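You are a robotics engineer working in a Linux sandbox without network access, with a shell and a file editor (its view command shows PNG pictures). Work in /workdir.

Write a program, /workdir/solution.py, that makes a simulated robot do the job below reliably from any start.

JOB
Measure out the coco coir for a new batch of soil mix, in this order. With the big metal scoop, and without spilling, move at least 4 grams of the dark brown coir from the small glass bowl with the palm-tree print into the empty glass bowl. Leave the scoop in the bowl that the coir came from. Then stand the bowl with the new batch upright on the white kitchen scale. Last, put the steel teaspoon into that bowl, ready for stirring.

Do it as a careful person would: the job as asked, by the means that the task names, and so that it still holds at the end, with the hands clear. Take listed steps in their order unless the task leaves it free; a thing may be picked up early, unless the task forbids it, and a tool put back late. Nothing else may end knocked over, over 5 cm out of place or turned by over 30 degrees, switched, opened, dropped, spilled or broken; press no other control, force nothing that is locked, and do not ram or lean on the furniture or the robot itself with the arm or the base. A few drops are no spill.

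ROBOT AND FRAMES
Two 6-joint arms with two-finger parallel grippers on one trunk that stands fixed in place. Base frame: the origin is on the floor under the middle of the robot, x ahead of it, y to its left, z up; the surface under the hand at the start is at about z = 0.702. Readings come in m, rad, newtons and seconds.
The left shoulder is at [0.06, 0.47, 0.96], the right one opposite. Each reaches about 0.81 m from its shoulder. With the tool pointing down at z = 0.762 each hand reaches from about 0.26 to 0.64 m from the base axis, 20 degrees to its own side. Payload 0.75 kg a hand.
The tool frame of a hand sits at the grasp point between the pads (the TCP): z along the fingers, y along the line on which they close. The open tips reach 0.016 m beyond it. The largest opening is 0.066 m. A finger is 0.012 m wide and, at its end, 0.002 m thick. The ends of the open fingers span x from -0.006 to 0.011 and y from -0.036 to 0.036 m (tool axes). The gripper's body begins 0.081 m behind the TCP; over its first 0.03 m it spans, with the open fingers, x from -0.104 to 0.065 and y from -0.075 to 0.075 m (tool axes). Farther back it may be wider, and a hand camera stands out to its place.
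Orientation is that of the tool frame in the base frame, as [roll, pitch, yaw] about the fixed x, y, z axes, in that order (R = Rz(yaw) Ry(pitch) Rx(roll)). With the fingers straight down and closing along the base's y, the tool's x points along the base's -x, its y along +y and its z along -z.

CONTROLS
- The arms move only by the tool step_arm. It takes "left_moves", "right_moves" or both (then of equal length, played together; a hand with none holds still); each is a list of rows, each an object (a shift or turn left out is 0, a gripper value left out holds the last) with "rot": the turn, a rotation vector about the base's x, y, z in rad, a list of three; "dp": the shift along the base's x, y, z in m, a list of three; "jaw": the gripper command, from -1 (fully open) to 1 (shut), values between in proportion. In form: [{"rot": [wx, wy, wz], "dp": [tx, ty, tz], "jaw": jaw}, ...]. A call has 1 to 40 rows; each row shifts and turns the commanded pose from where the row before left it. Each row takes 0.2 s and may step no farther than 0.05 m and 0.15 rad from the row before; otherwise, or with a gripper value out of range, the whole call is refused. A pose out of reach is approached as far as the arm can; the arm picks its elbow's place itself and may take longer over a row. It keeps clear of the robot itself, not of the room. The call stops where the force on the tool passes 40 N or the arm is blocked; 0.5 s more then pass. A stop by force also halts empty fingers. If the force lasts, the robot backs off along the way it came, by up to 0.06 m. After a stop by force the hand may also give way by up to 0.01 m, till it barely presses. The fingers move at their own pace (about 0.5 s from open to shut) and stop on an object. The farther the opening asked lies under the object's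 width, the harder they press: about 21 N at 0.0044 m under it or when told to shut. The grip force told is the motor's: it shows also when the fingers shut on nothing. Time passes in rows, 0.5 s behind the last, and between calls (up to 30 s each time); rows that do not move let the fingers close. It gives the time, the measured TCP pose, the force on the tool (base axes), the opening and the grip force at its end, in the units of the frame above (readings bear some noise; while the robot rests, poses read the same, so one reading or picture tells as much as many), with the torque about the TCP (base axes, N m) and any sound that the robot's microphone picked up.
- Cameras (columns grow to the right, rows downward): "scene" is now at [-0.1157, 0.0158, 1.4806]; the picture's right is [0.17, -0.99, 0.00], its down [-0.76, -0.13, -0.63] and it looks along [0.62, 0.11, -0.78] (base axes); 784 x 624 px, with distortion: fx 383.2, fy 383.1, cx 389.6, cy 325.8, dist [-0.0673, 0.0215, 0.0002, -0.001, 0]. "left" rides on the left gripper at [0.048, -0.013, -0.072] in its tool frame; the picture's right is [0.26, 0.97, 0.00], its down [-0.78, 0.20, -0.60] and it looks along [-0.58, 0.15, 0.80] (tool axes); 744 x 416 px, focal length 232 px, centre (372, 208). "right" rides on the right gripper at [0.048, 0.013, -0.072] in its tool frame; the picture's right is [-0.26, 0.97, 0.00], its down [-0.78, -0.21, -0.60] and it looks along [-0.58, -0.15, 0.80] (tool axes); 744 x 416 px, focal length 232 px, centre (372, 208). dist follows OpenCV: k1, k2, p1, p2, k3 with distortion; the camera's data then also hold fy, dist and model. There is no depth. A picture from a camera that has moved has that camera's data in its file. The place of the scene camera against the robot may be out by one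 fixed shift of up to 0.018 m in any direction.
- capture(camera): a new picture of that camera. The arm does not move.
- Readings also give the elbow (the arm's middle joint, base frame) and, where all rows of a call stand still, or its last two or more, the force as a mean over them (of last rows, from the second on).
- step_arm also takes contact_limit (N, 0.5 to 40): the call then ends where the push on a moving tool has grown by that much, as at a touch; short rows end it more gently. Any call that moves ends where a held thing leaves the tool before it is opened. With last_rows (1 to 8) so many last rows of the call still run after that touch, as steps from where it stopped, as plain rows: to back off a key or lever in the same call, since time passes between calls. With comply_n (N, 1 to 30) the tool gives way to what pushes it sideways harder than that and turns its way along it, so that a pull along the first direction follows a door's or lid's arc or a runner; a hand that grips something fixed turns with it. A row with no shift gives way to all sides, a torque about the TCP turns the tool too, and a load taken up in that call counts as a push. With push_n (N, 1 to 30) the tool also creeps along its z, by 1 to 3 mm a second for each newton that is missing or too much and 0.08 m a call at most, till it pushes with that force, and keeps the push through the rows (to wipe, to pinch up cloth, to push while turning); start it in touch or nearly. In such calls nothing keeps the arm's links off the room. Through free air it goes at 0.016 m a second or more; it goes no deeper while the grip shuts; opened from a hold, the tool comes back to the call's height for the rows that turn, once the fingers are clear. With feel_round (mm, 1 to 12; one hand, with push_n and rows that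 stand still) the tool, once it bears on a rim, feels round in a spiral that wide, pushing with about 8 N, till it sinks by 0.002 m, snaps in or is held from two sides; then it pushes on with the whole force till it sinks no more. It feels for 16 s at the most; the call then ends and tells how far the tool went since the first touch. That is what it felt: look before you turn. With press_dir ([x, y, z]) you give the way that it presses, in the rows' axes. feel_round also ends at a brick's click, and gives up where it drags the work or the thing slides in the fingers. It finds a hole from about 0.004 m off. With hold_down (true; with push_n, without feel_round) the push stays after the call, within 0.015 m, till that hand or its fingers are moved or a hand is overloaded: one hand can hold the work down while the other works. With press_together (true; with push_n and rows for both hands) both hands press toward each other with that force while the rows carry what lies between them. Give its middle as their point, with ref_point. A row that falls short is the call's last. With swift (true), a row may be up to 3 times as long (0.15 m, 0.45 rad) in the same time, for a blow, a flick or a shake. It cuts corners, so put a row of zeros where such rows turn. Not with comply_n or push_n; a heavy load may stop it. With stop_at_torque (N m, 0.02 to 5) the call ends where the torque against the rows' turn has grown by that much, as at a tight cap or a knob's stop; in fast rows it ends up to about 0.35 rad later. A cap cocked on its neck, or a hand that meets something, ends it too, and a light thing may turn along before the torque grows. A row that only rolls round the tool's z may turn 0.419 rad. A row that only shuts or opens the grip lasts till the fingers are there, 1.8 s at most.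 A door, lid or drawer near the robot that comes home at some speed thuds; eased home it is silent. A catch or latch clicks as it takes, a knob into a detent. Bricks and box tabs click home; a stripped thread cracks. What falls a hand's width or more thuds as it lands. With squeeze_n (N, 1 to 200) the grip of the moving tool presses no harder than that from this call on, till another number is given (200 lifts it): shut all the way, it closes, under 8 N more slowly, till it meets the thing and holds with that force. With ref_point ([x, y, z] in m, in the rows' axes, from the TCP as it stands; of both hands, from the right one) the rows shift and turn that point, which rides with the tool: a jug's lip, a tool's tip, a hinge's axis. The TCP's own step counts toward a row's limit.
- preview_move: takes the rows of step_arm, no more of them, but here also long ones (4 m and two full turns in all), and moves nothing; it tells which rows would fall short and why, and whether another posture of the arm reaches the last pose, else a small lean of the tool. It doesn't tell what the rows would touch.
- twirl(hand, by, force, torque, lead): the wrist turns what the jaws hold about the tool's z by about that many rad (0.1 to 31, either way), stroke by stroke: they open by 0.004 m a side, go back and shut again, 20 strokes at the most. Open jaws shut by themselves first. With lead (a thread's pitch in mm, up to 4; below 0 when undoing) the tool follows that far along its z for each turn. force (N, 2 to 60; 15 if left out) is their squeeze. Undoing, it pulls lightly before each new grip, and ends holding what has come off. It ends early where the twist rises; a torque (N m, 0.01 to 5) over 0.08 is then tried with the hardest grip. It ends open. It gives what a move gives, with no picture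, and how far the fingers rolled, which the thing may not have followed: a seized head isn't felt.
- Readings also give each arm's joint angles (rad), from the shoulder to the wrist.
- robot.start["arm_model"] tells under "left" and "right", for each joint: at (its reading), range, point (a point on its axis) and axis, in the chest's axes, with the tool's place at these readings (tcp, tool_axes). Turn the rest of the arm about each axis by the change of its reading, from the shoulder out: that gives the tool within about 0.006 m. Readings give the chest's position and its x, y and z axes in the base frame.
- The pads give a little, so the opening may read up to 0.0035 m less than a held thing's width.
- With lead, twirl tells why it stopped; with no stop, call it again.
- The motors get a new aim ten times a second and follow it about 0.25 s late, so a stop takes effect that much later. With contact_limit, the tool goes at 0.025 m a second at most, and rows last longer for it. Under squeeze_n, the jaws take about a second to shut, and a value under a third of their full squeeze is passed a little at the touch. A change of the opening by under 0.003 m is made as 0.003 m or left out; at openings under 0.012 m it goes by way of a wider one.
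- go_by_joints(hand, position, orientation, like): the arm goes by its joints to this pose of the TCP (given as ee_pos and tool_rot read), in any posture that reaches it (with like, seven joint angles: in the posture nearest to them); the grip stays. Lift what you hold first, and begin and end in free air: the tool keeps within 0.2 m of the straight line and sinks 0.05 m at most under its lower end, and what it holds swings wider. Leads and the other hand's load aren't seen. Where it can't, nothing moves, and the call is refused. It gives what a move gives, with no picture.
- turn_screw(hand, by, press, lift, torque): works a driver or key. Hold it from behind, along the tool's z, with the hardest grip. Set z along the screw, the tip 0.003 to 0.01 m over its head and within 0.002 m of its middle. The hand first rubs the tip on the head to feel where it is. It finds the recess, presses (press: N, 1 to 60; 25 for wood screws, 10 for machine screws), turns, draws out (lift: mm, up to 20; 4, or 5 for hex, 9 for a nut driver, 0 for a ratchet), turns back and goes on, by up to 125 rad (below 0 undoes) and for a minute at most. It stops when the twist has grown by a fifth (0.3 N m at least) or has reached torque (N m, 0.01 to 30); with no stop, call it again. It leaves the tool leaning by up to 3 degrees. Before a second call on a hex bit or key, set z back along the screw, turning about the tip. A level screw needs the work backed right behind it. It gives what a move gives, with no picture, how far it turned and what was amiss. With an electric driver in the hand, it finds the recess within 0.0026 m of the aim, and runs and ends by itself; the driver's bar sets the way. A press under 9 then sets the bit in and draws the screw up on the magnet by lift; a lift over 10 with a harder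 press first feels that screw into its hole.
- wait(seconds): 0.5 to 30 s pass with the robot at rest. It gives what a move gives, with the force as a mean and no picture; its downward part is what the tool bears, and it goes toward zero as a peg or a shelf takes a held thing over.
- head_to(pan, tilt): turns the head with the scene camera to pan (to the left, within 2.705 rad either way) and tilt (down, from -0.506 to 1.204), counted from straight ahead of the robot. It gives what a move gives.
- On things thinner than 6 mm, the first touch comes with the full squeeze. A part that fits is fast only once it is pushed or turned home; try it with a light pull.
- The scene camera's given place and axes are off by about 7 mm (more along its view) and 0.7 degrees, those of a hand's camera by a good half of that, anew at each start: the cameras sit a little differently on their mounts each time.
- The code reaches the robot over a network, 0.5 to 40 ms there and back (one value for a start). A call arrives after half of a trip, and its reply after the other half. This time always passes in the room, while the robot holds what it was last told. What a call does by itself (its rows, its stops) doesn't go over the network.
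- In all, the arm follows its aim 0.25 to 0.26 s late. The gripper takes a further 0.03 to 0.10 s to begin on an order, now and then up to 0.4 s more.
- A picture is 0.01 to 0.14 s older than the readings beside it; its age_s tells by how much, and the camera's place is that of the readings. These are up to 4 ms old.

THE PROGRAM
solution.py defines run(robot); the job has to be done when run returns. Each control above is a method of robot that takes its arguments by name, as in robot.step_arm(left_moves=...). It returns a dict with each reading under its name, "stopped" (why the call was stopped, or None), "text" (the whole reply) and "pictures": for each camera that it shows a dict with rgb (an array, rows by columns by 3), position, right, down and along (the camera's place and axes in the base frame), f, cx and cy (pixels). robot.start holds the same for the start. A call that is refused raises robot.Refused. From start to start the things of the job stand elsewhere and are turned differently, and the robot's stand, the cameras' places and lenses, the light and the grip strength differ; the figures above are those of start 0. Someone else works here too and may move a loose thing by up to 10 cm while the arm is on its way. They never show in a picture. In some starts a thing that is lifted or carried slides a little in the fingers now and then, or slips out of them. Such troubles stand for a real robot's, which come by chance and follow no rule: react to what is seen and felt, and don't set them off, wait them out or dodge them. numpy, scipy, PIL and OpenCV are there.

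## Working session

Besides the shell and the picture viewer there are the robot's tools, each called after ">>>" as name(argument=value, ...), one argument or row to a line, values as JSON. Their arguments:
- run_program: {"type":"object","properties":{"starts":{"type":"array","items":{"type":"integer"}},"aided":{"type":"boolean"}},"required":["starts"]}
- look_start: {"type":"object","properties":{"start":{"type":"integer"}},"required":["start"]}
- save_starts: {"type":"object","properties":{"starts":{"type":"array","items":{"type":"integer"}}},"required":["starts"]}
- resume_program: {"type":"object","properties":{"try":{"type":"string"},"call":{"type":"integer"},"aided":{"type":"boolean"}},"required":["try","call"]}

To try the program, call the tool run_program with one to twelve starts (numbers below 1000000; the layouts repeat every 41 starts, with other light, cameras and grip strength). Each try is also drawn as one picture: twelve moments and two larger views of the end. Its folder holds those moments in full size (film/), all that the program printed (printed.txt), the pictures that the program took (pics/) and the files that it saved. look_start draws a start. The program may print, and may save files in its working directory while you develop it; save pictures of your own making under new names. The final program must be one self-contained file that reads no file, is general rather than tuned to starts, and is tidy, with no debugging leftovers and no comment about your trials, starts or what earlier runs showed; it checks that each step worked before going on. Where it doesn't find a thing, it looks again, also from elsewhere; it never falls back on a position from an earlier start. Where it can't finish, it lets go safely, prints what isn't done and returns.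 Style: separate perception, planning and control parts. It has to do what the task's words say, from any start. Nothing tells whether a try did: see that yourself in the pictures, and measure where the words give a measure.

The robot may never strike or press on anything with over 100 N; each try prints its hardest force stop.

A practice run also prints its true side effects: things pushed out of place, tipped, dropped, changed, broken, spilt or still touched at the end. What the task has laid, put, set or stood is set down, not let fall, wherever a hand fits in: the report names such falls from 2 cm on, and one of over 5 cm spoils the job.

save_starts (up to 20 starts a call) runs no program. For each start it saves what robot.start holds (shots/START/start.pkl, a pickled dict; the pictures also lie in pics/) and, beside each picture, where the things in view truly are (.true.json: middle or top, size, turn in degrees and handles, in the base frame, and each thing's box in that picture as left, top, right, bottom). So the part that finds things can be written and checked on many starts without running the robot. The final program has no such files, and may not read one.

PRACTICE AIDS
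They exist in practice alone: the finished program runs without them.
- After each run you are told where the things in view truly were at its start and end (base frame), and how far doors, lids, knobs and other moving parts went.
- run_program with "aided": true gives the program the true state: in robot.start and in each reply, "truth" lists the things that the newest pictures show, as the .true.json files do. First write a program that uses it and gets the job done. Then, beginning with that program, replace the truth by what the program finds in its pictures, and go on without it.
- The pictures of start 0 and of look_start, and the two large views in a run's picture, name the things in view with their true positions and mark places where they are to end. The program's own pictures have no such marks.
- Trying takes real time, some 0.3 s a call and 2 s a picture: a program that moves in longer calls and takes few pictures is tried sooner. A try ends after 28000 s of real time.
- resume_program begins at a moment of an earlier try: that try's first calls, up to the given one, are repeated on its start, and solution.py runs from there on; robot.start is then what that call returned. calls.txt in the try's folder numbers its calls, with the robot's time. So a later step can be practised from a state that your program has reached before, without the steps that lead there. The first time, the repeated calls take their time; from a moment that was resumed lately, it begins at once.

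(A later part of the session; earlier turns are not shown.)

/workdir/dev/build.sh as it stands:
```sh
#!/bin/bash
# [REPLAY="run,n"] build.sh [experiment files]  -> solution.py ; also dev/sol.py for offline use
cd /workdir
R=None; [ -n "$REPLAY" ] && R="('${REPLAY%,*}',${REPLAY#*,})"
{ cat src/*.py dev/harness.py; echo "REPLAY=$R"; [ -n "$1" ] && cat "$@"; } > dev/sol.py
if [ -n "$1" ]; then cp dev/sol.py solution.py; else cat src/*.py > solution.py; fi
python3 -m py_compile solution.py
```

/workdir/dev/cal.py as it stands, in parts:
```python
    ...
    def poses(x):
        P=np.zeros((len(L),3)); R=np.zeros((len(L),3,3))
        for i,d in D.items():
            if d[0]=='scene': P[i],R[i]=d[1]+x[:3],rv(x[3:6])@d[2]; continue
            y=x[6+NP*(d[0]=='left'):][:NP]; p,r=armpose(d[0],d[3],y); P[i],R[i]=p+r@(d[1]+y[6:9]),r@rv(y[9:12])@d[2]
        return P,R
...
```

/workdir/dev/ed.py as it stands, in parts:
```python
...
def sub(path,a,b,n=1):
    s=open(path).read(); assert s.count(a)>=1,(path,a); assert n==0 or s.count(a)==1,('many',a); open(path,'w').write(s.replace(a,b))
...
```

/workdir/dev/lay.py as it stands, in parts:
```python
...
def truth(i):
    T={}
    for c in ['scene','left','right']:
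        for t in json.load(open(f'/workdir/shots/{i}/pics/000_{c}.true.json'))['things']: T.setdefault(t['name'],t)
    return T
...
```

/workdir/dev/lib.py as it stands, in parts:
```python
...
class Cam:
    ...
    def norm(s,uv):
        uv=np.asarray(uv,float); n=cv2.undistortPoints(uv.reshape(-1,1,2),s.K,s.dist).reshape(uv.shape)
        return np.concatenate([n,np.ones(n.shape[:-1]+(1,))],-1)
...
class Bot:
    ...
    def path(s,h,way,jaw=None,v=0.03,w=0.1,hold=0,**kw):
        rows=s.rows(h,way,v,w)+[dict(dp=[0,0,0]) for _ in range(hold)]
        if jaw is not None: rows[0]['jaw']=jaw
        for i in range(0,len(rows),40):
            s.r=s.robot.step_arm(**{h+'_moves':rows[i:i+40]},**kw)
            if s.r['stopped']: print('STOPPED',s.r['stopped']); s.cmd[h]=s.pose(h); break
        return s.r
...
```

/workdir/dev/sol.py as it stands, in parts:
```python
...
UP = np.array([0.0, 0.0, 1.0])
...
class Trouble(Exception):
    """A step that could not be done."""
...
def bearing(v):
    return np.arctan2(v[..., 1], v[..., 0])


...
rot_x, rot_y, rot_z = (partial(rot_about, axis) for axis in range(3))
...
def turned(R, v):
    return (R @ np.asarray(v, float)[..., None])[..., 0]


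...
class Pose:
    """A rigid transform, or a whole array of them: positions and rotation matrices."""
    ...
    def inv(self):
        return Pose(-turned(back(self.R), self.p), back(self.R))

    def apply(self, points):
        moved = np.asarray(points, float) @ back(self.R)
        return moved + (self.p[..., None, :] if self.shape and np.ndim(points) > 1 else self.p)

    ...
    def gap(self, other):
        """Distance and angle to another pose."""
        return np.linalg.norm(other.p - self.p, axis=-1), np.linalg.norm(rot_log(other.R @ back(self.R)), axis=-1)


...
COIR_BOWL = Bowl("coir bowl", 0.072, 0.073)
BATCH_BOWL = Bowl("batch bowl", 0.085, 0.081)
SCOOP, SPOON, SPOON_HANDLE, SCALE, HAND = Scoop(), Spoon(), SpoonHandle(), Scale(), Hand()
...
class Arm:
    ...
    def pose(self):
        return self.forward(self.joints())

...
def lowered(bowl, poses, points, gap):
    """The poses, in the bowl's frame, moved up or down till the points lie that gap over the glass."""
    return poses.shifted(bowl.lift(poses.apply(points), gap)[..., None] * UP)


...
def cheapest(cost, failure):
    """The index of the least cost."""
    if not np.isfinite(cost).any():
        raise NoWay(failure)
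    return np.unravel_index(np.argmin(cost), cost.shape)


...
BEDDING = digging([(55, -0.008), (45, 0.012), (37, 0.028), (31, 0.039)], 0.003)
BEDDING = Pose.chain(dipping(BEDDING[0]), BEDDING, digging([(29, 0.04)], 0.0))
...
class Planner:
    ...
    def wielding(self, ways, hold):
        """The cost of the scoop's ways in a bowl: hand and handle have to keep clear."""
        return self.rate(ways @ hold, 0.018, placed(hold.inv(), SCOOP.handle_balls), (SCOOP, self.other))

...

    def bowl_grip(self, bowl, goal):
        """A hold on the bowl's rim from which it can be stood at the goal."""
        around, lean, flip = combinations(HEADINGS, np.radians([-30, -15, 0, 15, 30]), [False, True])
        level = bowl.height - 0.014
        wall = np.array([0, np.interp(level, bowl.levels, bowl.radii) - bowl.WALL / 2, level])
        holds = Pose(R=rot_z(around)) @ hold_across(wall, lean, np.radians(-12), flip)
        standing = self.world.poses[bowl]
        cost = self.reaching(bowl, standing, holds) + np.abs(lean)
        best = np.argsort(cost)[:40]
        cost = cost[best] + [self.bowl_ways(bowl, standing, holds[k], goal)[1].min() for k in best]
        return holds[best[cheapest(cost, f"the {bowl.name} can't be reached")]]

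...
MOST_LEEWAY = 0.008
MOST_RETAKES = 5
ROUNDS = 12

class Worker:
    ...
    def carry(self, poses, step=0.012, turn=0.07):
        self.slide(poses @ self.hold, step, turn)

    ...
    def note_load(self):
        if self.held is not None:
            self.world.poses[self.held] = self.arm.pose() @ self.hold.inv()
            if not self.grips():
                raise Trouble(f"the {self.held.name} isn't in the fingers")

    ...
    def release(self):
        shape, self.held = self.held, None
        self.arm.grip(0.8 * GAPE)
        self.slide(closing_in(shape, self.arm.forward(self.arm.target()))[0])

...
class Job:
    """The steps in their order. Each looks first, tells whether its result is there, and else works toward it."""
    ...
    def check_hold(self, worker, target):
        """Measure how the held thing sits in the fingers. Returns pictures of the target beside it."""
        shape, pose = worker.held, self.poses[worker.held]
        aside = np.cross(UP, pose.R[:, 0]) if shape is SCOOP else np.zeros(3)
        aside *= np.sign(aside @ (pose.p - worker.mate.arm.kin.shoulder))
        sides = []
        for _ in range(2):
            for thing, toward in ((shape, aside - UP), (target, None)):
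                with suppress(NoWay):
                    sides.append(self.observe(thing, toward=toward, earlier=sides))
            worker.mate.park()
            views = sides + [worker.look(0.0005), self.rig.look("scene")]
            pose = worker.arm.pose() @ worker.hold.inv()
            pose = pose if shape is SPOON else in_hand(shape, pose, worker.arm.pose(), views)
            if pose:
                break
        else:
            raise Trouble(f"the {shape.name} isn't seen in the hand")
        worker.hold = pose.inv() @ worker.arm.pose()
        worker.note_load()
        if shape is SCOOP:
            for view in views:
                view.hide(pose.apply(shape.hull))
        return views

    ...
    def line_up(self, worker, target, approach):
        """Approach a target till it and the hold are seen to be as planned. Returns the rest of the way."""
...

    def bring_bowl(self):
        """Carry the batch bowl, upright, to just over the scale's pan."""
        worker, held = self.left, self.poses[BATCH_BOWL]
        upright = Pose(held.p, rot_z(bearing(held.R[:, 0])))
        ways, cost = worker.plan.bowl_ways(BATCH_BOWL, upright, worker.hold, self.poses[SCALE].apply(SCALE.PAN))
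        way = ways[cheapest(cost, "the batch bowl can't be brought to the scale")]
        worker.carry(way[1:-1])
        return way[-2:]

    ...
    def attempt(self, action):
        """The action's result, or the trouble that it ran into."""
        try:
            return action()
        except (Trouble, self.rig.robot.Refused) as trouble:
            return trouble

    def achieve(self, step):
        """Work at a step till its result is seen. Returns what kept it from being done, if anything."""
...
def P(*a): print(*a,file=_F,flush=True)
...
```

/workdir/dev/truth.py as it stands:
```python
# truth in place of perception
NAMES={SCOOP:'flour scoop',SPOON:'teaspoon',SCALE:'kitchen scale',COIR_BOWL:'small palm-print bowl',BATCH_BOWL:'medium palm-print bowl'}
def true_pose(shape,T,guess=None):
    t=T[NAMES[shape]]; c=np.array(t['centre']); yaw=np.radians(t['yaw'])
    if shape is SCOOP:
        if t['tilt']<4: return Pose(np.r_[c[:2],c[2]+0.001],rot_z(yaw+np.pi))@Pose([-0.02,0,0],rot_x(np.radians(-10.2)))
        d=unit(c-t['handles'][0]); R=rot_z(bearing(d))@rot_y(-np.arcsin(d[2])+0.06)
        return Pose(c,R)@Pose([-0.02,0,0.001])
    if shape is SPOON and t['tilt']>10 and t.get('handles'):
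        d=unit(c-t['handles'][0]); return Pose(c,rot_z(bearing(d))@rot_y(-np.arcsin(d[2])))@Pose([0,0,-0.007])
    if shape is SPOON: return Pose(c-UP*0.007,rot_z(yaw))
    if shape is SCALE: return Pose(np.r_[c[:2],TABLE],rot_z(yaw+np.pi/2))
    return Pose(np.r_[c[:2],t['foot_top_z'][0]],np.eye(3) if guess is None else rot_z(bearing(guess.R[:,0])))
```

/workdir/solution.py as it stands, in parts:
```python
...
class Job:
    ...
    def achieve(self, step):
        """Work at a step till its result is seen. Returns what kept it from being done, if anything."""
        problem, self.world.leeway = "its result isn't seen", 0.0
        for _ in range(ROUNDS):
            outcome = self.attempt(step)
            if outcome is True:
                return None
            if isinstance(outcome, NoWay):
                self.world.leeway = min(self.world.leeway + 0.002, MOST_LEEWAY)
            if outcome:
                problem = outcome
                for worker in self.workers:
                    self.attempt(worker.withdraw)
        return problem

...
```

```bash
cd /workdir; cat dev/ed.py; sed -n '/^class Pose/,/^def in_steps/p' src/10_geometry.py; export OMP_NUM_THREADS=1 OPENBLAS_NUM_THREADS=1; cat > dev/b1.py <<'E'
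import sys; sys.path.insert(0,'/workdir/dev')
from sol import *
for bowl in (COIR_BOWL,BATCH_BOWL):
    print(bowl.name)
    for place in (0.03,0.04,0.045,0.05,0.055):
        row=[]
        for pitch in range(20,40):
            R=rot_y(np.radians(pitch)); p=Pose([place,0,0]-turned(R,SCOOP.TIP),R); p=lowered(bowl,p,SCOOP.hull,0.0)
            row.append((p.apply([0.04,0,-0.01])[2],pitch,p.apply(SCOOP.TIP)[2],p.apply(SCOOP.MIDDLE)))
        print(place,[np.round(x,4) for x in min(row,key=lambda r:r[0])])
print(BEDDING[-2:].apply(SCOOP.TIP),BEDDING[-2:].apply(SCOOP.MIDDLE))
E
python3 dev/b1.py
```

```text
import re
G,S,C,K,P_,L,J=['/workdir/src/'+f for f in ('10_geometry.py','15_shapes.py','20_control.py','30_calibration.py','40_perception.py','50_planning.py','60_job.py')]
def sub(path,a,b,n=1):
    s=open(path).read(); assert s.count(a)>=1,(path,a); assert n==0 or s.count(a)==1,('many',a); open(path,'w').write(s.replace(a,b))
def between(path,a,b,new):
    s=open(path).read(); i=s.index(a); j=s.index(b,i) if b else len(s); open(path,'w').write(s[:i]+new+s[j:])
class Pose:
    """A rigid transform, or a whole array of them: positions and rotation matrices."""

    def __init__(self, p=(0, 0, 0), R=np.eye(3)):
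        self.shape = np.broadcast_shapes(np.shape(p)[:-1], np.shape(R)[:-2])
        self.p = np.zeros(self.shape + (3,)) + p
        self.R = np.zeros(self.shape + (3, 3)) + R

    @staticmethod
    def chain(*parts):
        """Single poses and rows of poses, joined to one row."""
        return Pose(np.concatenate([part.p.reshape(-1, 3) for part in parts]),
                    np.concatenate([part.R.reshape(-1, 3, 3) for part in parts]))

    @staticmethod
    def courses(*stages):
        """Arrays of poses, joined along a new last axis."""
        shape = np.broadcast_shapes(*(stage.shape for stage in stages))
        return Pose(np.stack([np.broadcast_to(stage.p, shape + (3,)) for stage in stages], -2),
                    np.stack([np.broadcast_to(stage.R, shape + (3, 3)) for stage in stages], -3))

    def __getitem__(self, index):
        index = index if isinstance(index, tuple) else (index,)
        return Pose(self.p[index + (slice(None),)], self.R[index + (slice(None),) * 2])

    def __matmul__(self, other):
        return Pose(self.p + turned(self.R, other.p), self.R @ other.R)

    def inv(self):
        return Pose(-turned(back(self.R), self.p), back(self.R))

    def apply(self, points):
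        moved = np.asarray(points, float) @ back(self.R)
        return moved + (self.p[..., None, :] if self.shape and np.ndim(points) > 1 else self.p)

    def shifted(self, shift):
        return Pose(self.p + shift, self.R)

    def nudged(self, change):
        """Shifted by the first three numbers and turned by the last three, in its own axes."""
        return self @ Pose(change[..., :3], rot_exp(change[..., 3:]))

    def toward(self, other, share):
        share = np.asarray(share, float)[..., None]
        turn = rot_exp(share * rot_log(other.R @ back(self.R)))
        return Pose(self.p + share * (other.p - self.p), turn @ self.R)

    def gap(self, other):
        """Distance and angle to another pose."""
        return np.linalg.norm(other.p - self.p, axis=-1), np.linalg.norm(rot_log(other.R @ back(self.R)), axis=-1)


def in_steps(poses, step, turn):
coir bowl
0.03 [np.float64(0.0668), np.int64(36), np.float64(0.006), array([-0.049,  0.   ,  0.087])]
0.04 [np.float64(0.0637), np.int64(33), np.float64(0.0066), array([-0.043,  0.   ,  0.083])]
0.045 [np.float64(0.0645), np.int64(29), np.float64(0.0126), array([-0.043,  0.   ,  0.083])]
0.05 [np.float64(0.0667), np.int64(26), np.float64(0.0187), array([-0.041,  0.   ,  0.085])]
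0.055 [np.float64(0.0702), np.int64(22), np.float64(0.0278), array([-0.041,  0.   ,  0.087])]
batch bowl
0.03 [np.float64(0.0643), np.int64(34), np.float64(0.006), array([-0.051,  0.   ,  0.084])]
0.04 [np.float64(0.0566), np.int64(27), np.float64(0.0072), array([-0.05 ,  0.   ,  0.075])]
0.045 [np.float64(0.0512), np.int64(24), np.float64(0.006), array([-0.049,  0.   ,  0.069])]
0.05 [np.float64(0.0479), np.int64(20), np.float64(0.0083), array([-0.048,  0.   ,  0.064])]
0.055 [np.float64(0.054), np.int64(20), np.float64(0.0144), array([-0.043,  0.   ,  0.07 ])]
[[0.039 0.    0.018]
 [0.04  0.    0.022]] [[-0.046  0.     0.092]
 [-0.048  0.     0.092]]
```

```bash
cd /workdir; python3 - <<'E'
import sys; sys.path.insert(0,'dev')
from ed import *
sub(L,'''    def bowl_grip(self, bowl, goal):''','''    def sinking(self, bowl, hold):
        """The short way by which a scoop that hangs over a bowl is laid down in it, turned as little as can be."""
        turns = np.radians([0, -10, 10, -20, 20, -35, 35])
        yaws = bearing(np.cross(self.world.poses[SCOOP].R[:, 1], UP)) + turns
        ways = Pose(self.world.poses[bowl].p, rot_z(yaws))[:, None] @ BEDDING[-2:]
        return ways[cheapest(self.wielding(ways, hold) + np.abs(turns), "the scoop can't be laid down where it hangs")]

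    def bowl_grip(self, bowl, goal):''')
sub(J,'''MOST_RETAKES = 5
ROUNDS = 12''','''LOOSE_TURN = 0.45
MOST_RETAKES = 5
ROUNDS = 16''')
sub(J,'''        worker.hold = pose.inv() @ worker.arm.pose()
        worker.note_load()
        if shape is SCOOP:
            for view in views:''','''        before, worker.hold = worker.hold, pose.inv() @ worker.arm.pose()
        worker.note_load()
        if shape is SCOOP:
            if before.gap(worker.hold)[1] > LOOSE_TURN and self.retakes[SCOOP] < MOST_RETAKES:
                self.rest_scoop()
            for view in views:''')
sub(J,'''    def bring_bowl(self):''','''    def rest_scoop(self):
        """A scoop that swings in the fingers would catch on the rims: leave it in the bowl that it hangs over."""
        worker = self.right
        for bowl in (COIR_BOWL, BATCH_BOWL):
            if np.linalg.norm((self.poses[SCOOP].apply(SCOOP.LOAD) - self.poses[bowl].p)[:2]) < bowl.radius:
                self.retakes[SCOOP] += 1
                worker.carry(worker.plan.sinking(bowl, worker.hold), 0.006, 0.06)
                worker.release()
                raise Trouble("the scoop has come loose in the fingers")

    def bring_bowl(self):''')
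E
awk 'length>120' src/*.py
cat > dev/slip2.py <<'E'
def SCENE(job,w):
    P('outcome',job.attempt(lambda:job.line_up(w,BATCH_BOWL,partial(job.poise,w.plan.pours)))); P('TRUE',job.rig.robot.truth['flour scoop'])
    for x in job.workers: job.attempt(x.withdraw)
    print(job.achieve(job.fill),job.achieve(job.leave_scoop))
    for x in job.workers: job.attempt(x.park)
E
REPLAY=041_start415,54 dev/build.sh dev/truth.py dev/trace.py dev/slip.py dev/slip2.py
```

```text
(no output)
```

>>> resume_program(
  try="040_start415",
  call=200,
  aided=true,
)

```text
start 415: the program ran to its end; ended at 721 s after 142 calls; force stops 0; side effects: none; picture: runs/045_start415/film.png
truly, at the start (base frame, m): flour scoop middle [0.235, -0.21, 0.723], turned -124.0 degrees; small palm-print bowl middle [0.46, -0.17, 0.738], turned -90.0 degrees; medium palm-print bowl middle [0.37, 0.0, 0.742], turned -90.0 degrees; kitchen scale pan top [0.338, 0.19, 0.72], turned -90.0 degrees; teaspoon middle [0.578, 0.045, 0.709], turned 21.0 degrees; small nursery pot middle [0.495, -0.37, 0.744], turned -90.0 degrees; kitchen scale tare button middle [0.234, 0.135, 0.721], slid to -0.0 (shut 0.0, open 0.002); kitchen scale middle [0.32, 0.19, 0.711], turned -90.0 degrees; potted climbing plant middle [0.69, -0.32, 0.815], turned -90.0 degrees
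truly, at the end (base frame, m): flour scoop middle [0.447, -0.221, 0.791], turned -105.0 degrees; small palm-print bowl middle [0.46, -0.17, 0.738], turned -90.0 degrees; medium palm-print bowl middle [0.37, 0.0, 0.742], turned -90.0 degrees; kitchen scale pan top [0.338, 0.19, 0.72], turned -90.0 degrees; teaspoon middle [0.578, 0.045, 0.709], turned 21.0 degrees; small nursery pot middle [0.495, -0.37, 0.744], turned -90.0 degrees; wooden spoon middle [0.25, -0.65, 0.71], turned -90.0 degrees; plain glass tumbler middle [0.515, 0.375, 0.745], turned -20.0 degrees; measuring jug middle [0.5, -0.8, 0.774], turned -70.0 degrees
truly, parts that move: kitchen scale tare button slides from 0 (shut) to 2 (open) mm: -0 at the start, -0 to -0 on the way, -0 at the end
T: 67 the scoop has come loose in the fingers
g=3.5 g=9.2 None None
```

```bash
cd /workdir; dev/build.sh; sed -n '/^believed/,$p' runs/045_start415/out.txt | grep -v "locate.*bowl" | cut -c1-200
```

```text
believed [ 403 -267  833] ypr[ 59 -28   0] open 0.0156
[54 v17 t391] check_hold batch bowl
   #5 in_hand scoop v17-20 [ 407 -263  822] ypr[63 26  1] ev 0.36/335 other 0.15/253 moved [  4   7 -31] 54deg 0.6s
[65 v21 t430] release
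   MOVED 66 flour scoop [0.432, -0.206, 0.79] -130.0 -> [0.426, -0.21, 0.79] -131.0 tilt 37
   MOVED 67 flour scoop [0.426, -0.21, 0.79] -131.0 -> [0.426, -0.21, 0.79] -131.0 tilt 38
   TROUBLE 67 the scoop has come loose in the fingers
outcome the scoop has come loose in the fingers
TRUE {'name': 'flour scoop', 'centre': [0.426, -0.21, 0.79], 'size': [0.219, 0.075, 0.041], 'yaw': -131.0, 'tilt': 38, 'foot_top_z': [0.703, 0.877], 'handles': [[0.394, -0.25, 0.831]]}
[67 v21 t432] fill
[67 v21 t432] grams_in_batch
   grams 3.47435
[72 v23 t445] inspect scoop
   #7 locate scoop v23-25 [ 415 -225  806] ypr[50 40  2] ev 0.38/390 other 0.19/365 moved [-4 -2  0] 11deg 1.0s
[81 v26 t460] take scoop
[81 v26 t460] grasp scoop
   MOVED 83 flour scoop [0.426, -0.21, 0.789] -131.0 -> [0.427, -0.209, 0.789] -130.0 tilt 39
   #8 locate scoop v26-27 [ 417 -221  803] ypr[50 38  2] ev 0.40/206 other 0.19/192 moved [ 2  4 -3] 2deg 0.8s
   -> right open 0.0164 planned [-14   0   0] ypr[180  30 180] err [ 3.74  -0.744 -0.286]
[93 v28 t486] move_load
[93 v28 t486] check_hold coir bowl
   #9 in_hand scoop v28-31 [ 418 -219  926] ypr[50 37  2] ev 0.33/298 other 0.10/277 moved [ 1  1 -2] 1deg 0.6s
   held scoop open 0.0164 F [ 6.  5. -3.] hold [-13  -1   1] ypr[ 180   30 -179] ([0.43, -0.207, 0.913], 38)
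[104 v32 t513] check_hold coir bowl
   #11 in_hand scoop v32-35 [ 430 -269  826] ypr[73 -9  1] ev 0.45/295 other 0.14/297 moved [1 1 2] 2deg 0.6s
   held scoop open 0.0164 F [-1.  0.  3.] hold [-14  -1  -1] ypr[-179   30 -179] ([0.435, -0.25, 0.826], 17)
[119 v36 t552] check_hold batch bowl
   #13 in_hand scoop v36-39 [ 433 -272  831] ypr[ 76 -10  -1] ev 0.46/243 other 0.11/251 moved [-1 -1 -1] 0deg 0.5s
   held scoop open 0.0164 F [ 5.  2. -7.] hold [-13  -1   0] ypr[-179   30 -179] ([0.438, -0.253, 0.832], 16)
[130 v40 t573] check_hold batch bowl
   #15 in_hand scoop v40-43 [ 372 -103  831] ypr[ 91 -10   0] ev 0.49/275 other 0.09/301 moved [0 1 0] 1deg 0.6s
   held scoop open 0.0164 F [-2. -2.  2.] hold [-14  -1  -1] ypr[-179   31 -179] ([0.372, -0.083, 0.831], 16)
[146 v44 t616] check_hold batch bowl
   #17 in_hand scoop v44-47 [ 370 -105  832] ypr[ 90 -10   0] ev 0.54/270 other 0.10/296 moved [0 1 1] 0deg 0.6s
   held scoop open 0.0164 F [ 1.  1. -2.] hold [-15  -1  -1] ypr[-179   31 -178] ([0.371, -0.086, 0.832], 16)
[157 v48 t642] fill
[157 v48 t642] grams_in_batch
   grams 9.1586
[161 v50 t647] leave_scoop
[161 v50 t647] check_hold coir bowl
   #19 in_hand scoop v50-53 [ 433 -273  835] ypr[ 74 -10  -1] ev 0.50/275 other 0.12/306 moved [ 0 -1 -1] 1deg 0.6s
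   held scoop open 0.0164 F [ 5.  1. -5.] hold [-14  -1  -1] ypr[-179   32 -179] ([0.438, -0.253, 0.836], 16)
[172 v54 t668] check_hold coir bowl
   #21 in_hand scoop v54-57 [ 435 -270  834] ypr[ 75 -11   0] ev 0.50/271 other 0.11/304 moved [0 0 1] 0deg 0.6s
   held scoop open 0.0164 F [-3.  0.  2.] hold [-14  -1  -2] ypr[-179   32 -179] ([0.44, -0.251, 0.834], 17)
[185 v58 t699] release
   MOVED 186 flour scoop [0.445, -0.22, 0.791] -105.0 -> [0.446, -0.221, 0.791] -105.0 tilt 32
   MOVED 187 flour scoop [0.446, -0.221, 0.791] -105.0 -> [0.446, -0.222, 0.791] -105.0 tilt 34
[187 v58 t702] leave_scoop
[187 v58 t702] inspect scoop
   #23 locate scoop v58-60 [ 441 -239  804] ypr[76 29  5] ev 0.49/260 other 0.22/260 moved [ 0 -4  1] 5deg 1.1s
peak MB 374 cpu 49
```

```bash
cd /workdir; cat > dev/loose.py <<'E'
# scenario: treat the scoop as loose once over the batch bowl (with its load), and watch the recovery
_ch=Job.check_hold; _once=[1]
def _ch2(job,w,target):
    views=_ch(job,w,target)
    if w.held is SCOOP and _once and np.linalg.norm((job.poses[SCOOP].apply(SCOOP.LOAD)-job.poses[BATCH_BOWL].p)[:2])<0.05:
        _once.pop(); P('FORCED'); job.rest_scoop()
    return views
Job.check_hold=_ch2
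Job.weigh=Job.add_spoon=lambda job:True
E
dev/build.sh dev/truth.py dev/trace.py dev/loose.py
```

```text
(no output)
```

>>> run_program(
  starts=[1,4,10,19,32,40],
  aided=true,
)

```text
start 1: the program ran to its end; ended at 628 s after 293 calls; force stops 0; side effects: none; picture: runs/046_start1/film.png
truly, at the start (base frame, m): flour scoop middle [0.323, -0.315, 0.723], turned -129.0 degrees; small palm-print bowl middle [0.51, -0.22, 0.738], turned -90.0 degrees; medium palm-print bowl middle [0.42, -0.05, 0.742], turned -90.0 degrees; kitchen scale pan top [0.388, 0.14, 0.72], turned -90.0 degrees; teaspoon middle [0.554, -0.057, 0.709], turned 84.0 degrees; kitchen scale tare button middle [0.284, 0.085, 0.721], slid to -0.0 (shut 0.0, open 0.002); kitchen scale middle [0.37, 0.14, 0.711], turned -90.0 degrees; small nursery pot middle [0.545, -0.42, 0.744], turned -90.0 degrees; plain glass tumbler middle [0.565, 0.325, 0.745], turned -20.0 degrees; small flamingo bowl middle [0.66, 0.195, 0.738], turned -35.0 degrees; potted climbing plant middle [0.74, -0.37, 0.815], turned -90.0 degrees
truly, at the end (base frame, m): flour scoop middle [0.467, -0.193, 0.789], turned 151.0 degrees; small palm-print bowl middle [0.51, -0.22, 0.738], turned -90.0 degrees; medium palm-print bowl middle [0.42, -0.05, 0.742], turned -89.0 degrees; kitchen scale pan top [0.388, 0.14, 0.72], turned -90.0 degrees; teaspoon middle [0.554, -0.057, 0.709], turned 84.0 degrees; small nursery pot middle [0.545, -0.42, 0.744], turned -90.0 degrees; wooden spoon middle [0.3, -0.7, 0.71], turned -90.0 degrees
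truly, parts that move: kitchen scale tare button slides from 0 (shut) to 2 (open) mm: -0 at the start, -0 to -0 on the way, -0 at the end
T: 148 the scoop has come loose in the fingers
g=5.4

start 4: the program ran to its end; ended at 781 s after 370 calls; force stops 0; side effects: none; picture: runs/046_start4/film.png
truly, at the start (base frame, m): flour scoop middle [0.263, -0.176, 0.723], turned 87.0 degrees; small palm-print bowl middle [0.46, -0.152, 0.738], turned 120.0 degrees; medium palm-print bowl middle [0.381, 0.055, 0.742], turned -2.0 degrees; kitchen scale pan top [0.388, 0.24, 0.72], turned -90.0 degrees; teaspoon middle [0.588, 0.11, 0.709], turned -135.0 degrees; kitchen scale middle [0.37, 0.24, 0.711], turned -90.0 degrees; kitchen scale tare button middle [0.284, 0.185, 0.721], slid to -0.0 (shut 0.0, open 0.002); small nursery pot middle [0.545, -0.32, 0.744], turned -90.0 degrees; plain glass tumbler middle [0.565, 0.425, 0.745], turned -20.0 degrees; small flamingo bowl middle [0.66, 0.295, 0.738], turned -35.0 degrees
truly, at the end (base frame, m): flour scoop middle [0.411, -0.165, 0.79], turned -164.0 degrees; small palm-print bowl middle [0.46, -0.152, 0.738], turned 120.0 degrees; medium palm-print bowl middle [0.381, 0.055, 0.742], turned -2.0 degrees; kitchen scale pan top [0.388, 0.24, 0.72], turned -90.0 degrees; teaspoon middle [0.588, 0.11, 0.709], turned -135.0 degrees; wooden spoon middle [0.3, -0.6, 0.71], turned -90.0 degrees; plain glass tumbler middle [0.565, 0.425, 0.745], turned -20.0 degrees; measuring jug middle [0.55, -0.75, 0.774], turned -70.0 degrees; small nursery pot middle [0.545, -0.32, 0.744], turned -90.0 degrees
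truly, parts that move: kitchen scale tare button slides from 0 (shut) to 2 (open) mm: -0 at the start, -0 to -0 on the way, -0 at the end
T: 66 the scoop isn't where it was
g=7.5

start 10: the program ran to its end; ended at 579 s after 265 calls; force stops 0; side effects: none; picture: runs/046_start10/film.png
truly, at the start (base frame, m): flour scoop middle [0.27, -0.4, 0.723], turned -86.0 degrees; small palm-print bowl middle [0.41, -0.22, 0.738], turned -90.0 degrees; medium palm-print bowl middle [0.32, -0.05, 0.742], turned -90.0 degrees; kitchen scale pan top [0.288, 0.14, 0.72], turned -90.0 degrees; teaspoon middle [0.497, -0.021, 0.709], turned -36.0 degrees; kitchen scale middle [0.27, 0.14, 0.711], turned -90.0 degrees; small nursery pot middle [0.445, -0.42, 0.744], turned -90.0 degrees; small flamingo bowl middle [0.56, 0.195, 0.738], turned -35.0 degrees; potted climbing plant middle [0.64, -0.37, 0.815], turned -90.0 degrees; plain glass tumbler middle [0.465, 0.325, 0.745], turned -20.0 degrees; paper cocktail parasol middle [0.771, 0.12, 0.83], turned -85.0 degrees
truly, at the end (base frame, m): flour scoop middle [0.382, -0.265, 0.791], turned -120.0 degrees; small palm-print bowl middle [0.41, -0.22, 0.738], turned -90.0 degrees; medium palm-print bowl middle [0.33, -0.041, 0.742], turned -96.0 degrees; kitchen scale pan top [0.288, 0.14, 0.72], turned -90.0 degrees; teaspoon middle [0.497, -0.021, 0.709], turned -36.0 degrees; small nursery pot middle [0.445, -0.42, 0.744], turned -90.0 degrees; plain glass tumbler middle [0.465, 0.325, 0.745], turned -20.0 degrees; potted climbing plant middle [0.64, -0.37, 0.815], turned -90.0 degrees; wooden spoon middle [0.2, -0.7, 0.71], turned -90.0 degrees
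truly, parts that move: kitchen scale tare button slides from 0 (shut) to 2 (open) mm: -0 at the start, -0 to -0 on the way, -0 at the end
T: 123 the scoop has come loose in the fingers
T: 131 the scoop can't be picked up where it lies
g=6.7

start 19: the program ran to its end; ended at 968 s after 438 calls; force stops 0; side effects: none; picture: runs/046_start19/film.png
truly, at the start (base frame, m): flour scoop middle [0.237, -0.232, 0.723], turned 45.0 degrees; small palm-print bowl middle [0.46, -0.17, 0.738], turned -90.0 degrees; medium palm-print bowl middle [0.37, 0.0, 0.742], turned -90.0 degrees; kitchen scale pan top [0.338, 0.19, 0.72], turned -90.0 degrees; teaspoon middle [0.566, 0.044, 0.709], turned 120.0 degrees; kitchen scale tare button middle [0.234, 0.135, 0.721], slid to -0.0 (shut 0.0, open 0.002); kitchen scale middle [0.32, 0.19, 0.711], turned -90.0 degrees; small nursery pot middle [0.495, -0.37, 0.744], turned -90.0 degrees; small flamingo bowl middle [0.61, 0.245, 0.738], turned -35.0 degrees; plain glass tumbler middle [0.515, 0.375, 0.745], turned -20.0 degrees; potted climbing plant middle [0.69, -0.32, 0.815], turned -90.0 degrees
truly, at the end (base frame, m): flour scoop middle [0.428, -0.21, 0.789], turned -121.0 degrees; small palm-print bowl middle [0.46, -0.17, 0.738], turned -90.0 degrees; medium palm-print bowl middle [0.359, 0.0, 0.742], turned -59.0 degrees; kitchen scale pan top [0.338, 0.19, 0.72], turned -90.0 degrees; teaspoon middle [0.566, 0.044, 0.709], turned 120.0 degrees; small nursery pot middle [0.495, -0.37, 0.744], turned -90.0 degrees; wooden spoon middle [0.25, -0.65, 0.71], turned -90.0 degrees; plain glass tumbler middle [0.515, 0.375, 0.745], turned -20.0 degrees; measuring jug middle [0.5,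 -0.8, 0.774], turned -70.0 degrees
truly, parts that move: kitchen scale tare button slides from 0 (shut) to 2 (open) mm: -0 at the start, -0 to -0 on the way, -0 at the end
T: 66 the scoop isn't where it was
T: 138 the scoop has come loose in the fingers
g=3.9 g=4.2 g=6.0

start 32: the program ran to its end; ended at 693 s after 340 calls; force stops 0; side effects: none; picture: runs/046_start32/film.png
truly, at the start (base frame, m): flour scoop middle [0.253, -0.177, 0.723], turned 161.0 degrees; small palm-print bowl middle [0.46, -0.07, 0.738], turned -90.0 degrees; medium palm-print bowl middle [0.37, 0.1, 0.742], turned -90.0 degrees; kitchen scale pan top [0.338, 0.29, 0.72], turned -90.0 degrees; teaspoon middle [0.545, 0.161, 0.709], turned -159.0 degrees; kitchen scale tare button middle [0.234, 0.235, 0.721], slid to -0.0 (shut 0.0, open 0.002); kitchen scale middle [0.32, 0.29, 0.711], turned -90.0 degrees; small nursery pot middle [0.495, -0.27, 0.744], turned -90.0 degrees
truly, at the end (base frame, m): flour scoop middle [0.426, -0.03, 0.789], turned 134.0 degrees; small palm-print bowl middle [0.46, -0.07, 0.738], turned -90.0 degrees; medium palm-print bowl middle [0.37, 0.1, 0.742], turned -90.0 degrees; kitchen scale pan top [0.338, 0.29, 0.72], turned -90.0 degrees; teaspoon middle [0.545, 0.161, 0.709], turned -159.0 degrees; wooden spoon middle [0.25, -0.55, 0.71], turned -90.0 degrees; plain glass tumbler middle [0.515, 0.475, 0.745], turned -20.0 degrees; measuring jug middle [0.5, -0.7, 0.774], turned -70.0 degrees; kitchen scale middle [0.32, 0.29, 0.711], turned -90.0 degrees; small nursery pot middle [0.495, -0.27, 0.744], turned -90.0 degrees
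truly, parts that move: kitchen scale tare button slides from 0 (shut) to 2 (open) mm: -0 at the start, -0 to -0 on the way, -0 at the end; plant mister bottle trigger turns from 0 (shut) to 20 (open) degrees: -0 at the start, -0 to -0 on the way, -0 at the end
T: 66 the scoop isn't where it was
T: 112 the right arm stopped: stopped in row 13 (right hand): the held thing 
T: 185 the scoop has come loose in the fingers
g=7.8

start 40: the program ran to its end; ended at 751 s after 360 calls; force stops 0; side effects: none; picture: runs/046_start40/film.png
truly, at the start (base frame, m): flour scoop middle [0.232, -0.257, 0.723], turned -122.0 degrees; small palm-print bowl middle [0.41, -0.17, 0.738], turned -90.0 degrees; medium palm-print bowl middle [0.32, 0.0, 0.742], turned -90.0 degrees; kitchen scale pan top [0.288, 0.19, 0.72], turned -90.0 degrees; teaspoon middle [0.54, 0.096, 0.709], turned 178.0 degrees; kitchen scale middle [0.27, 0.19, 0.711], turned -90.0 degrees; small nursery pot middle [0.445, -0.37, 0.744], turned -90.0 degrees; small flamingo bowl middle [0.56, 0.245, 0.738], turned -35.0 degrees; plain glass tumbler middle [0.465, 0.375, 0.745], turned -20.0 degrees; potted climbing plant middle [0.64, -0.32, 0.815], turned -90.0 degrees
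truly, at the end (base frame, m): flour scoop middle [0.39, -0.206, 0.79], turned -120.0 degrees; small palm-print bowl middle [0.416, -0.161, 0.738], turned -86.0 degrees; medium palm-print bowl middle [0.324, -0.001, 0.742], turned -94.0 degrees; kitchen scale pan top [0.288, 0.19, 0.72], turned -90.0 degrees; teaspoon middle [0.54, 0.096, 0.709], turned 178.0 degrees; small nursery pot middle [0.445, -0.37, 0.744], turned -90.0 degrees; plain glass tumbler middle [0.465, 0.375, 0.745], turned -20.0 degrees; wooden spoon middle [0.2, -0.65, 0.71], turned -90.0 degrees; measuring jug middle [0.45, -0.8, 0.774], turned -70.0 degrees; palm-print tumbler middle [0.59, 0.385, 0.745], turned 0.0 degrees
truly, parts that move: kitchen scale tare button slides from 0 (shut) to 2 (open) mm: -0 at the start, -0 to -0 on the way, -0 at the end
T: 145 the scoop has come loose in the fingers
g=4.4 g=5.0
```

```bash
cd /workdir; dev/build.sh; for d in runs/046_*; do echo == $d; sed -n '/^FORCED/,$p' $d/out.txt | grep -E "TROUBLE|MOVED|grasp|-> right|grams |release" | cut -c1-135 | head -14; done
```

```text
== runs/046_start1
[146 v43 t305] release
   MOVED 147 flour scoop [0.373, -0.036, 0.795] 167.0 -> [0.379, -0.037, 0.773] 167.0 tilt 29
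   TROUBLE 148 the scoop has come loose in the fingers
[156 v46 t318] grasp scoop
   MOVED 165 flour scoop [0.379, -0.037, 0.773] 167.0 -> [0.378, -0.038, 0.773] 168.0 tilt 28
   MOVED 165 medium palm-print bowl [0.42, -0.05, 0.742] -90.0 -> [0.42, -0.05, 0.743] -89.0 tilt 1
   -> right open 0.0025 planned [ 30 -36  14] ypr[180   0 170] err [-0.766  1.083  0.569]
   MOVED 166 medium palm-print bowl [0.42, -0.05, 0.743] -89.0 -> [0.42, -0.05, 0.742] -89.0 tilt 0
[168 v48 t352] release
   MOVED 169 flour scoop [0.32, -0.209, 0.723] -87.0 -> [0.32, -0.209, 0.723] -87.0 tilt 0
[178 v51 t365] grasp scoop
   MOVED 189 flour scoop [0.32, -0.209, 0.723] -87.0 -> [0.319, -0.203, 0.723] -85.0 tilt 1
   -> right open 0.0157 planned [-12   0   0] ypr[   0    0 -165] err [ 3.803 -0.844  0.378]
   grams 5.425199999999999
== runs/046_start10
[121 v38 t258] release
   MOVED 122 flour scoop [0.31, -0.098, 0.796] -103.0 -> [0.298, -0.089, 0.772] -109.0 tilt 26
   TROUBLE 123 the scoop has come loose in the fingers
   TROUBLE 131 the scoop can't be picked up where it lies
[138 v44 t290] grasp scoop
   MOVED 148 flour scoop [0.298, -0.089, 0.772] -109.0 -> [0.303, -0.083, 0.772] -110.0 tilt 26
   MOVED 148 medium palm-print bowl [0.32, -0.05, 0.742] -90.0 -> [0.324, -0.044, 0.742] -90.0 tilt 0
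   MOVED 149 flour scoop [0.303, -0.083, 0.772] -110.0 -> [0.303, -0.077, 0.775] -110.0 tilt 23
   MOVED 149 medium palm-print bowl [0.324, -0.044, 0.742] -90.0 -> [0.331, -0.041, 0.743] -96.0 tilt 1
   -> right open 0.0142 planned [-14   0   0] ypr[180  30 180] err [ 0.045 -1.486  3.613]
   MOVED 150 medium palm-print bowl [0.331, -0.041, 0.743] -96.0 -> [0.33, -0.041, 0.742] -96.0 tilt 0
   grams 6.72485
[254 v80 t560] release
   MOVED 261 flour scoop [0.382, -0.266, 0.791] -120.0 -> [0.382, -0.265, 0.791] -120.0 tilt 33
== runs/046_start19
[136 v43 t293] release
   MOVED 137 flour scoop [0.329, 0.024, 0.794] 151.0 -> [0.334, 0.023, 0.773] 151.0 tilt 28
   TROUBLE 138 the scoop has come loose in the fingers
[147 v46 t313] grasp scoop
   MOVED 157 flour scoop [0.334, 0.023, 0.773] 151.0 -> [0.335, 0.026, 0.773] 152.0 tilt 26
   -> right open 0.0015 planned [ 30 -36  14] ypr[180   0 170] err [-0.133  2.074  3.677]
   MOVED 158 medium palm-print bowl [0.37, 0.0, 0.742] -90.0 -> [0.346, -0.022, 0.742] -61.0 tilt 0
   MOVED 161 medium palm-print bowl [0.346, -0.022, 0.742] -61.0 -> [0.356, -0.008, 0.742] -64.0 tilt 0
[161 v48 t349] release
   MOVED 162 flour scoop [0.305, -0.148, 0.727] -59.0 -> [0.3, -0.146, 0.723] -60.0 tilt 0
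   MOVED 162 medium palm-print bowl [0.356, -0.008, 0.742] -64.0 -> [0.359, 0.0, 0.742] -59.0 tilt 0
[171 v51 t364] grasp scoop
   MOVED 181 flour scoop [0.3, -0.146, 0.723] -60.0 -> [0.297, -0.144, 0.723] -59.0 tilt 0
   -> right open 0.0166 planned [-12   0   0] ypr[   0    0 -165] err [1.914 1.463 1.409]
== runs/046_start32
   MOVED 183 medium palm-print bowl [0.37, 0.1, 0.742] -90.0 -> [0.37, 0.1, 0.743] -90.0 tilt 1
[183 v53 t374] release
   MOVED 184 flour scoop [0.328, 0.072, 0.784] -147.0 -> [0.334, 0.076, 0.773] -147.0 tilt 27
   MOVED 184 medium palm-print bowl [0.37, 0.1, 0.743] -90.0 -> [0.37, 0.1, 0.742] -90.0 tilt 0
   TROUBLE 185 the scoop has come loose in the fingers
[193 v56 t388] grasp scoop
   -> right open 0.002 planned [ 30 -36  14] ypr[171  18 154] err [1.328 0.407 1.301]
[205 v58 t414] release
   MOVED 206 flour scoop [0.282, -0.117, 0.725] -103.0 -> [0.28, -0.116, 0.723] -103.0 tilt 1
   MOVED 207 flour scoop [0.28, -0.116, 0.723] -103.0 -> [0.28, -0.115, 0.723] -103.0 tilt 0
[215 v61 t432] grasp scoop
   MOVED 225 flour scoop [0.28, -0.115, 0.723] -103.0 -> [0.281, -0.107, 0.723] -99.0 tilt 1
   MOVED 226 flour scoop [0.281, -0.107, 0.723] -99.0 -> [0.281, -0.107, 0.723] -98.0 tilt 2
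   -> right open 0.016 planned [-12   0   0] ypr[   0    0 -150] err [ 4.713 -2.372  0.622]
== runs/046_start4
[160 v51 t344] release
   MOVED 161 flour scoop [0.417, -0.124, 0.79] 150.0 -> [0.417, -0.125, 0.789] 151.0 tilt 32
   MOVED 162 flour scoop [0.417, -0.125, 0.789] 151.0 -> [0.416, -0.124, 0.79] 150.0 tilt 33
[170 v54 t358] grasp scoop
   MOVED 171 flour scoop [0.416, -0.124, 0.79] 150.0 -> [0.416, -0.124, 0.79] 150.0 tilt 34
   MOVED 181 flour scoop [0.417, -0.124, 0.789] 150.0 -> [0.417, -0.126, 0.789] 151.0 tilt 35
   -> right open 0.0164 planned [-20   0   0] ypr[  0 -40 180] err [ 2.409 -1.919  0.543]
[244 v76 t531] release
   MOVED 245 flour scoop [0.422, -0.125, 0.79] 150.0 -> [0.42, -0.125, 0.788] 150.0 tilt 33
   MOVED 246 flour scoop [0.42, -0.125, 0.788] 150.0 -> [0.419, -0.125, 0.789] 150.0 tilt 36
[254 v79 t542] grasp scoop
   MOVED 255 flour scoop [0.418, -0.125, 0.788] 150.0 -> [0.418, -0.125, 0.788] 150.0 tilt 37
   MOVED 260 flour scoop [0.418, -0.125, 0.788] 150.0 -> [0.418, -0.125, 0.788] 150.0 tilt 38
   -> right open 0.0167 planned [-20   0   0] ypr[  0 -40 180] err [2.672 1.298 1.552]
== runs/046_start40
[143 v43 t300] release
   MOVED 144 flour scoop [0.344, -0.043, 0.791] -59.0 -> [0.341, -0.038, 0.773] -59.0 tilt 28
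   TROUBLE 145 the scoop has come loose in the fingers
[153 v46 t314] grasp scoop
   MOVED 163 flour scoop [0.341, -0.038, 0.773] -59.0 -> [0.338, -0.042, 0.773] -66.0 tilt 25
   MOVED 163 medium palm-print bowl [0.32, 0.0, 0.742] -90.0 -> [0.324, 0.0, 0.743] -95.0 tilt 1
   -> right open 0.0067 planned [30 36 14] ypr[178  20 175] err [ 0.967  1.162 -1.062]
   MOVED 164 medium palm-print bowl [0.324, 0.0, 0.743] -95.0 -> [0.324, -0.001, 0.742] -94.0 tilt 0
[166 v48 t352] release
   MOVED 167 flour scoop [0.295, -0.234, 0.723] -63.0 -> [0.294, -0.235, 0.723] -63.0 tilt 0
[176 v51 t367] grasp scoop
   MOVED 187 flour scoop [0.294, -0.235, 0.723] -63.0 -> [0.295, -0.234, 0.723] -62.0 tilt 1
   -> right open 0.0168 planned [-17   0   0] ypr[  0 -20 180] err [ 2.825 -2.55   0.43 ]
   grams 4.4434499999999995
```

```bash
cd /workdir; python3 - <<'E'
import sys; sys.path.insert(0,'dev')
from ed import *
sub(J,'''                problem = outcome
''','''                problem = outcome
                print(f"Setback: {problem}.")
''')
E
dev/build.sh; cp -r src dev/src_2045; awk 'length>120' solution.py | wc -l; diff dev/final_039_040.py solution.py
```

```text
0
1578a1579,1585
>     def sinking(self, bowl, hold):
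>         """The short way by which a scoop that hangs over a bowl is laid down in it, turned as little as can be."""
>         turns = np.radians([0, -10, 10, -20, 20, -35, 35])
>         yaws = bearing(np.cross(self.world.poses[SCOOP].R[:, 1], UP)) + turns
>         ways = Pose(self.world.poses[bowl].p, rot_z(yaws))[:, None] @ BEDDING[-2:]
>         return ways[cheapest(self.wielding(ways, hold) + np.abs(turns), "the scoop can't be laid down where it hangs")]
> 
1649a1657
> LOOSE_TURN = 0.45
1651c1659
< ROUNDS = 12
---
> ROUNDS = 16
1837c1845
<         worker.hold = pose.inv() @ worker.arm.pose()
---
>         before, worker.hold = worker.hold, pose.inv() @ worker.arm.pose()
1839a1848,1849
>             if before.gap(worker.hold)[1] > LOOSE_TURN and self.retakes[SCOOP] < MOST_RETAKES:
>                 self.rest_scoop()
1948a1959,1968
>     def rest_scoop(self):
>         """A scoop that swings in the fingers would catch on the rims: leave it in the bowl that it hangs over."""
>         worker = self.right
>         for bowl in (COIR_BOWL, BATCH_BOWL):
>             if np.linalg.norm((self.poses[SCOOP].apply(SCOOP.LOAD) - self.poses[bowl].p)[:2]) < bowl.radius:
>                 self.retakes[SCOOP] += 1
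>                 worker.carry(worker.plan.sinking(bowl, worker.hold), 0.006, 0.06)
>                 worker.release()
>                 raise Trouble("the scoop has come loose in the fingers")
> 
2035a2056
>                 print(f"Setback: {problem}.")
```

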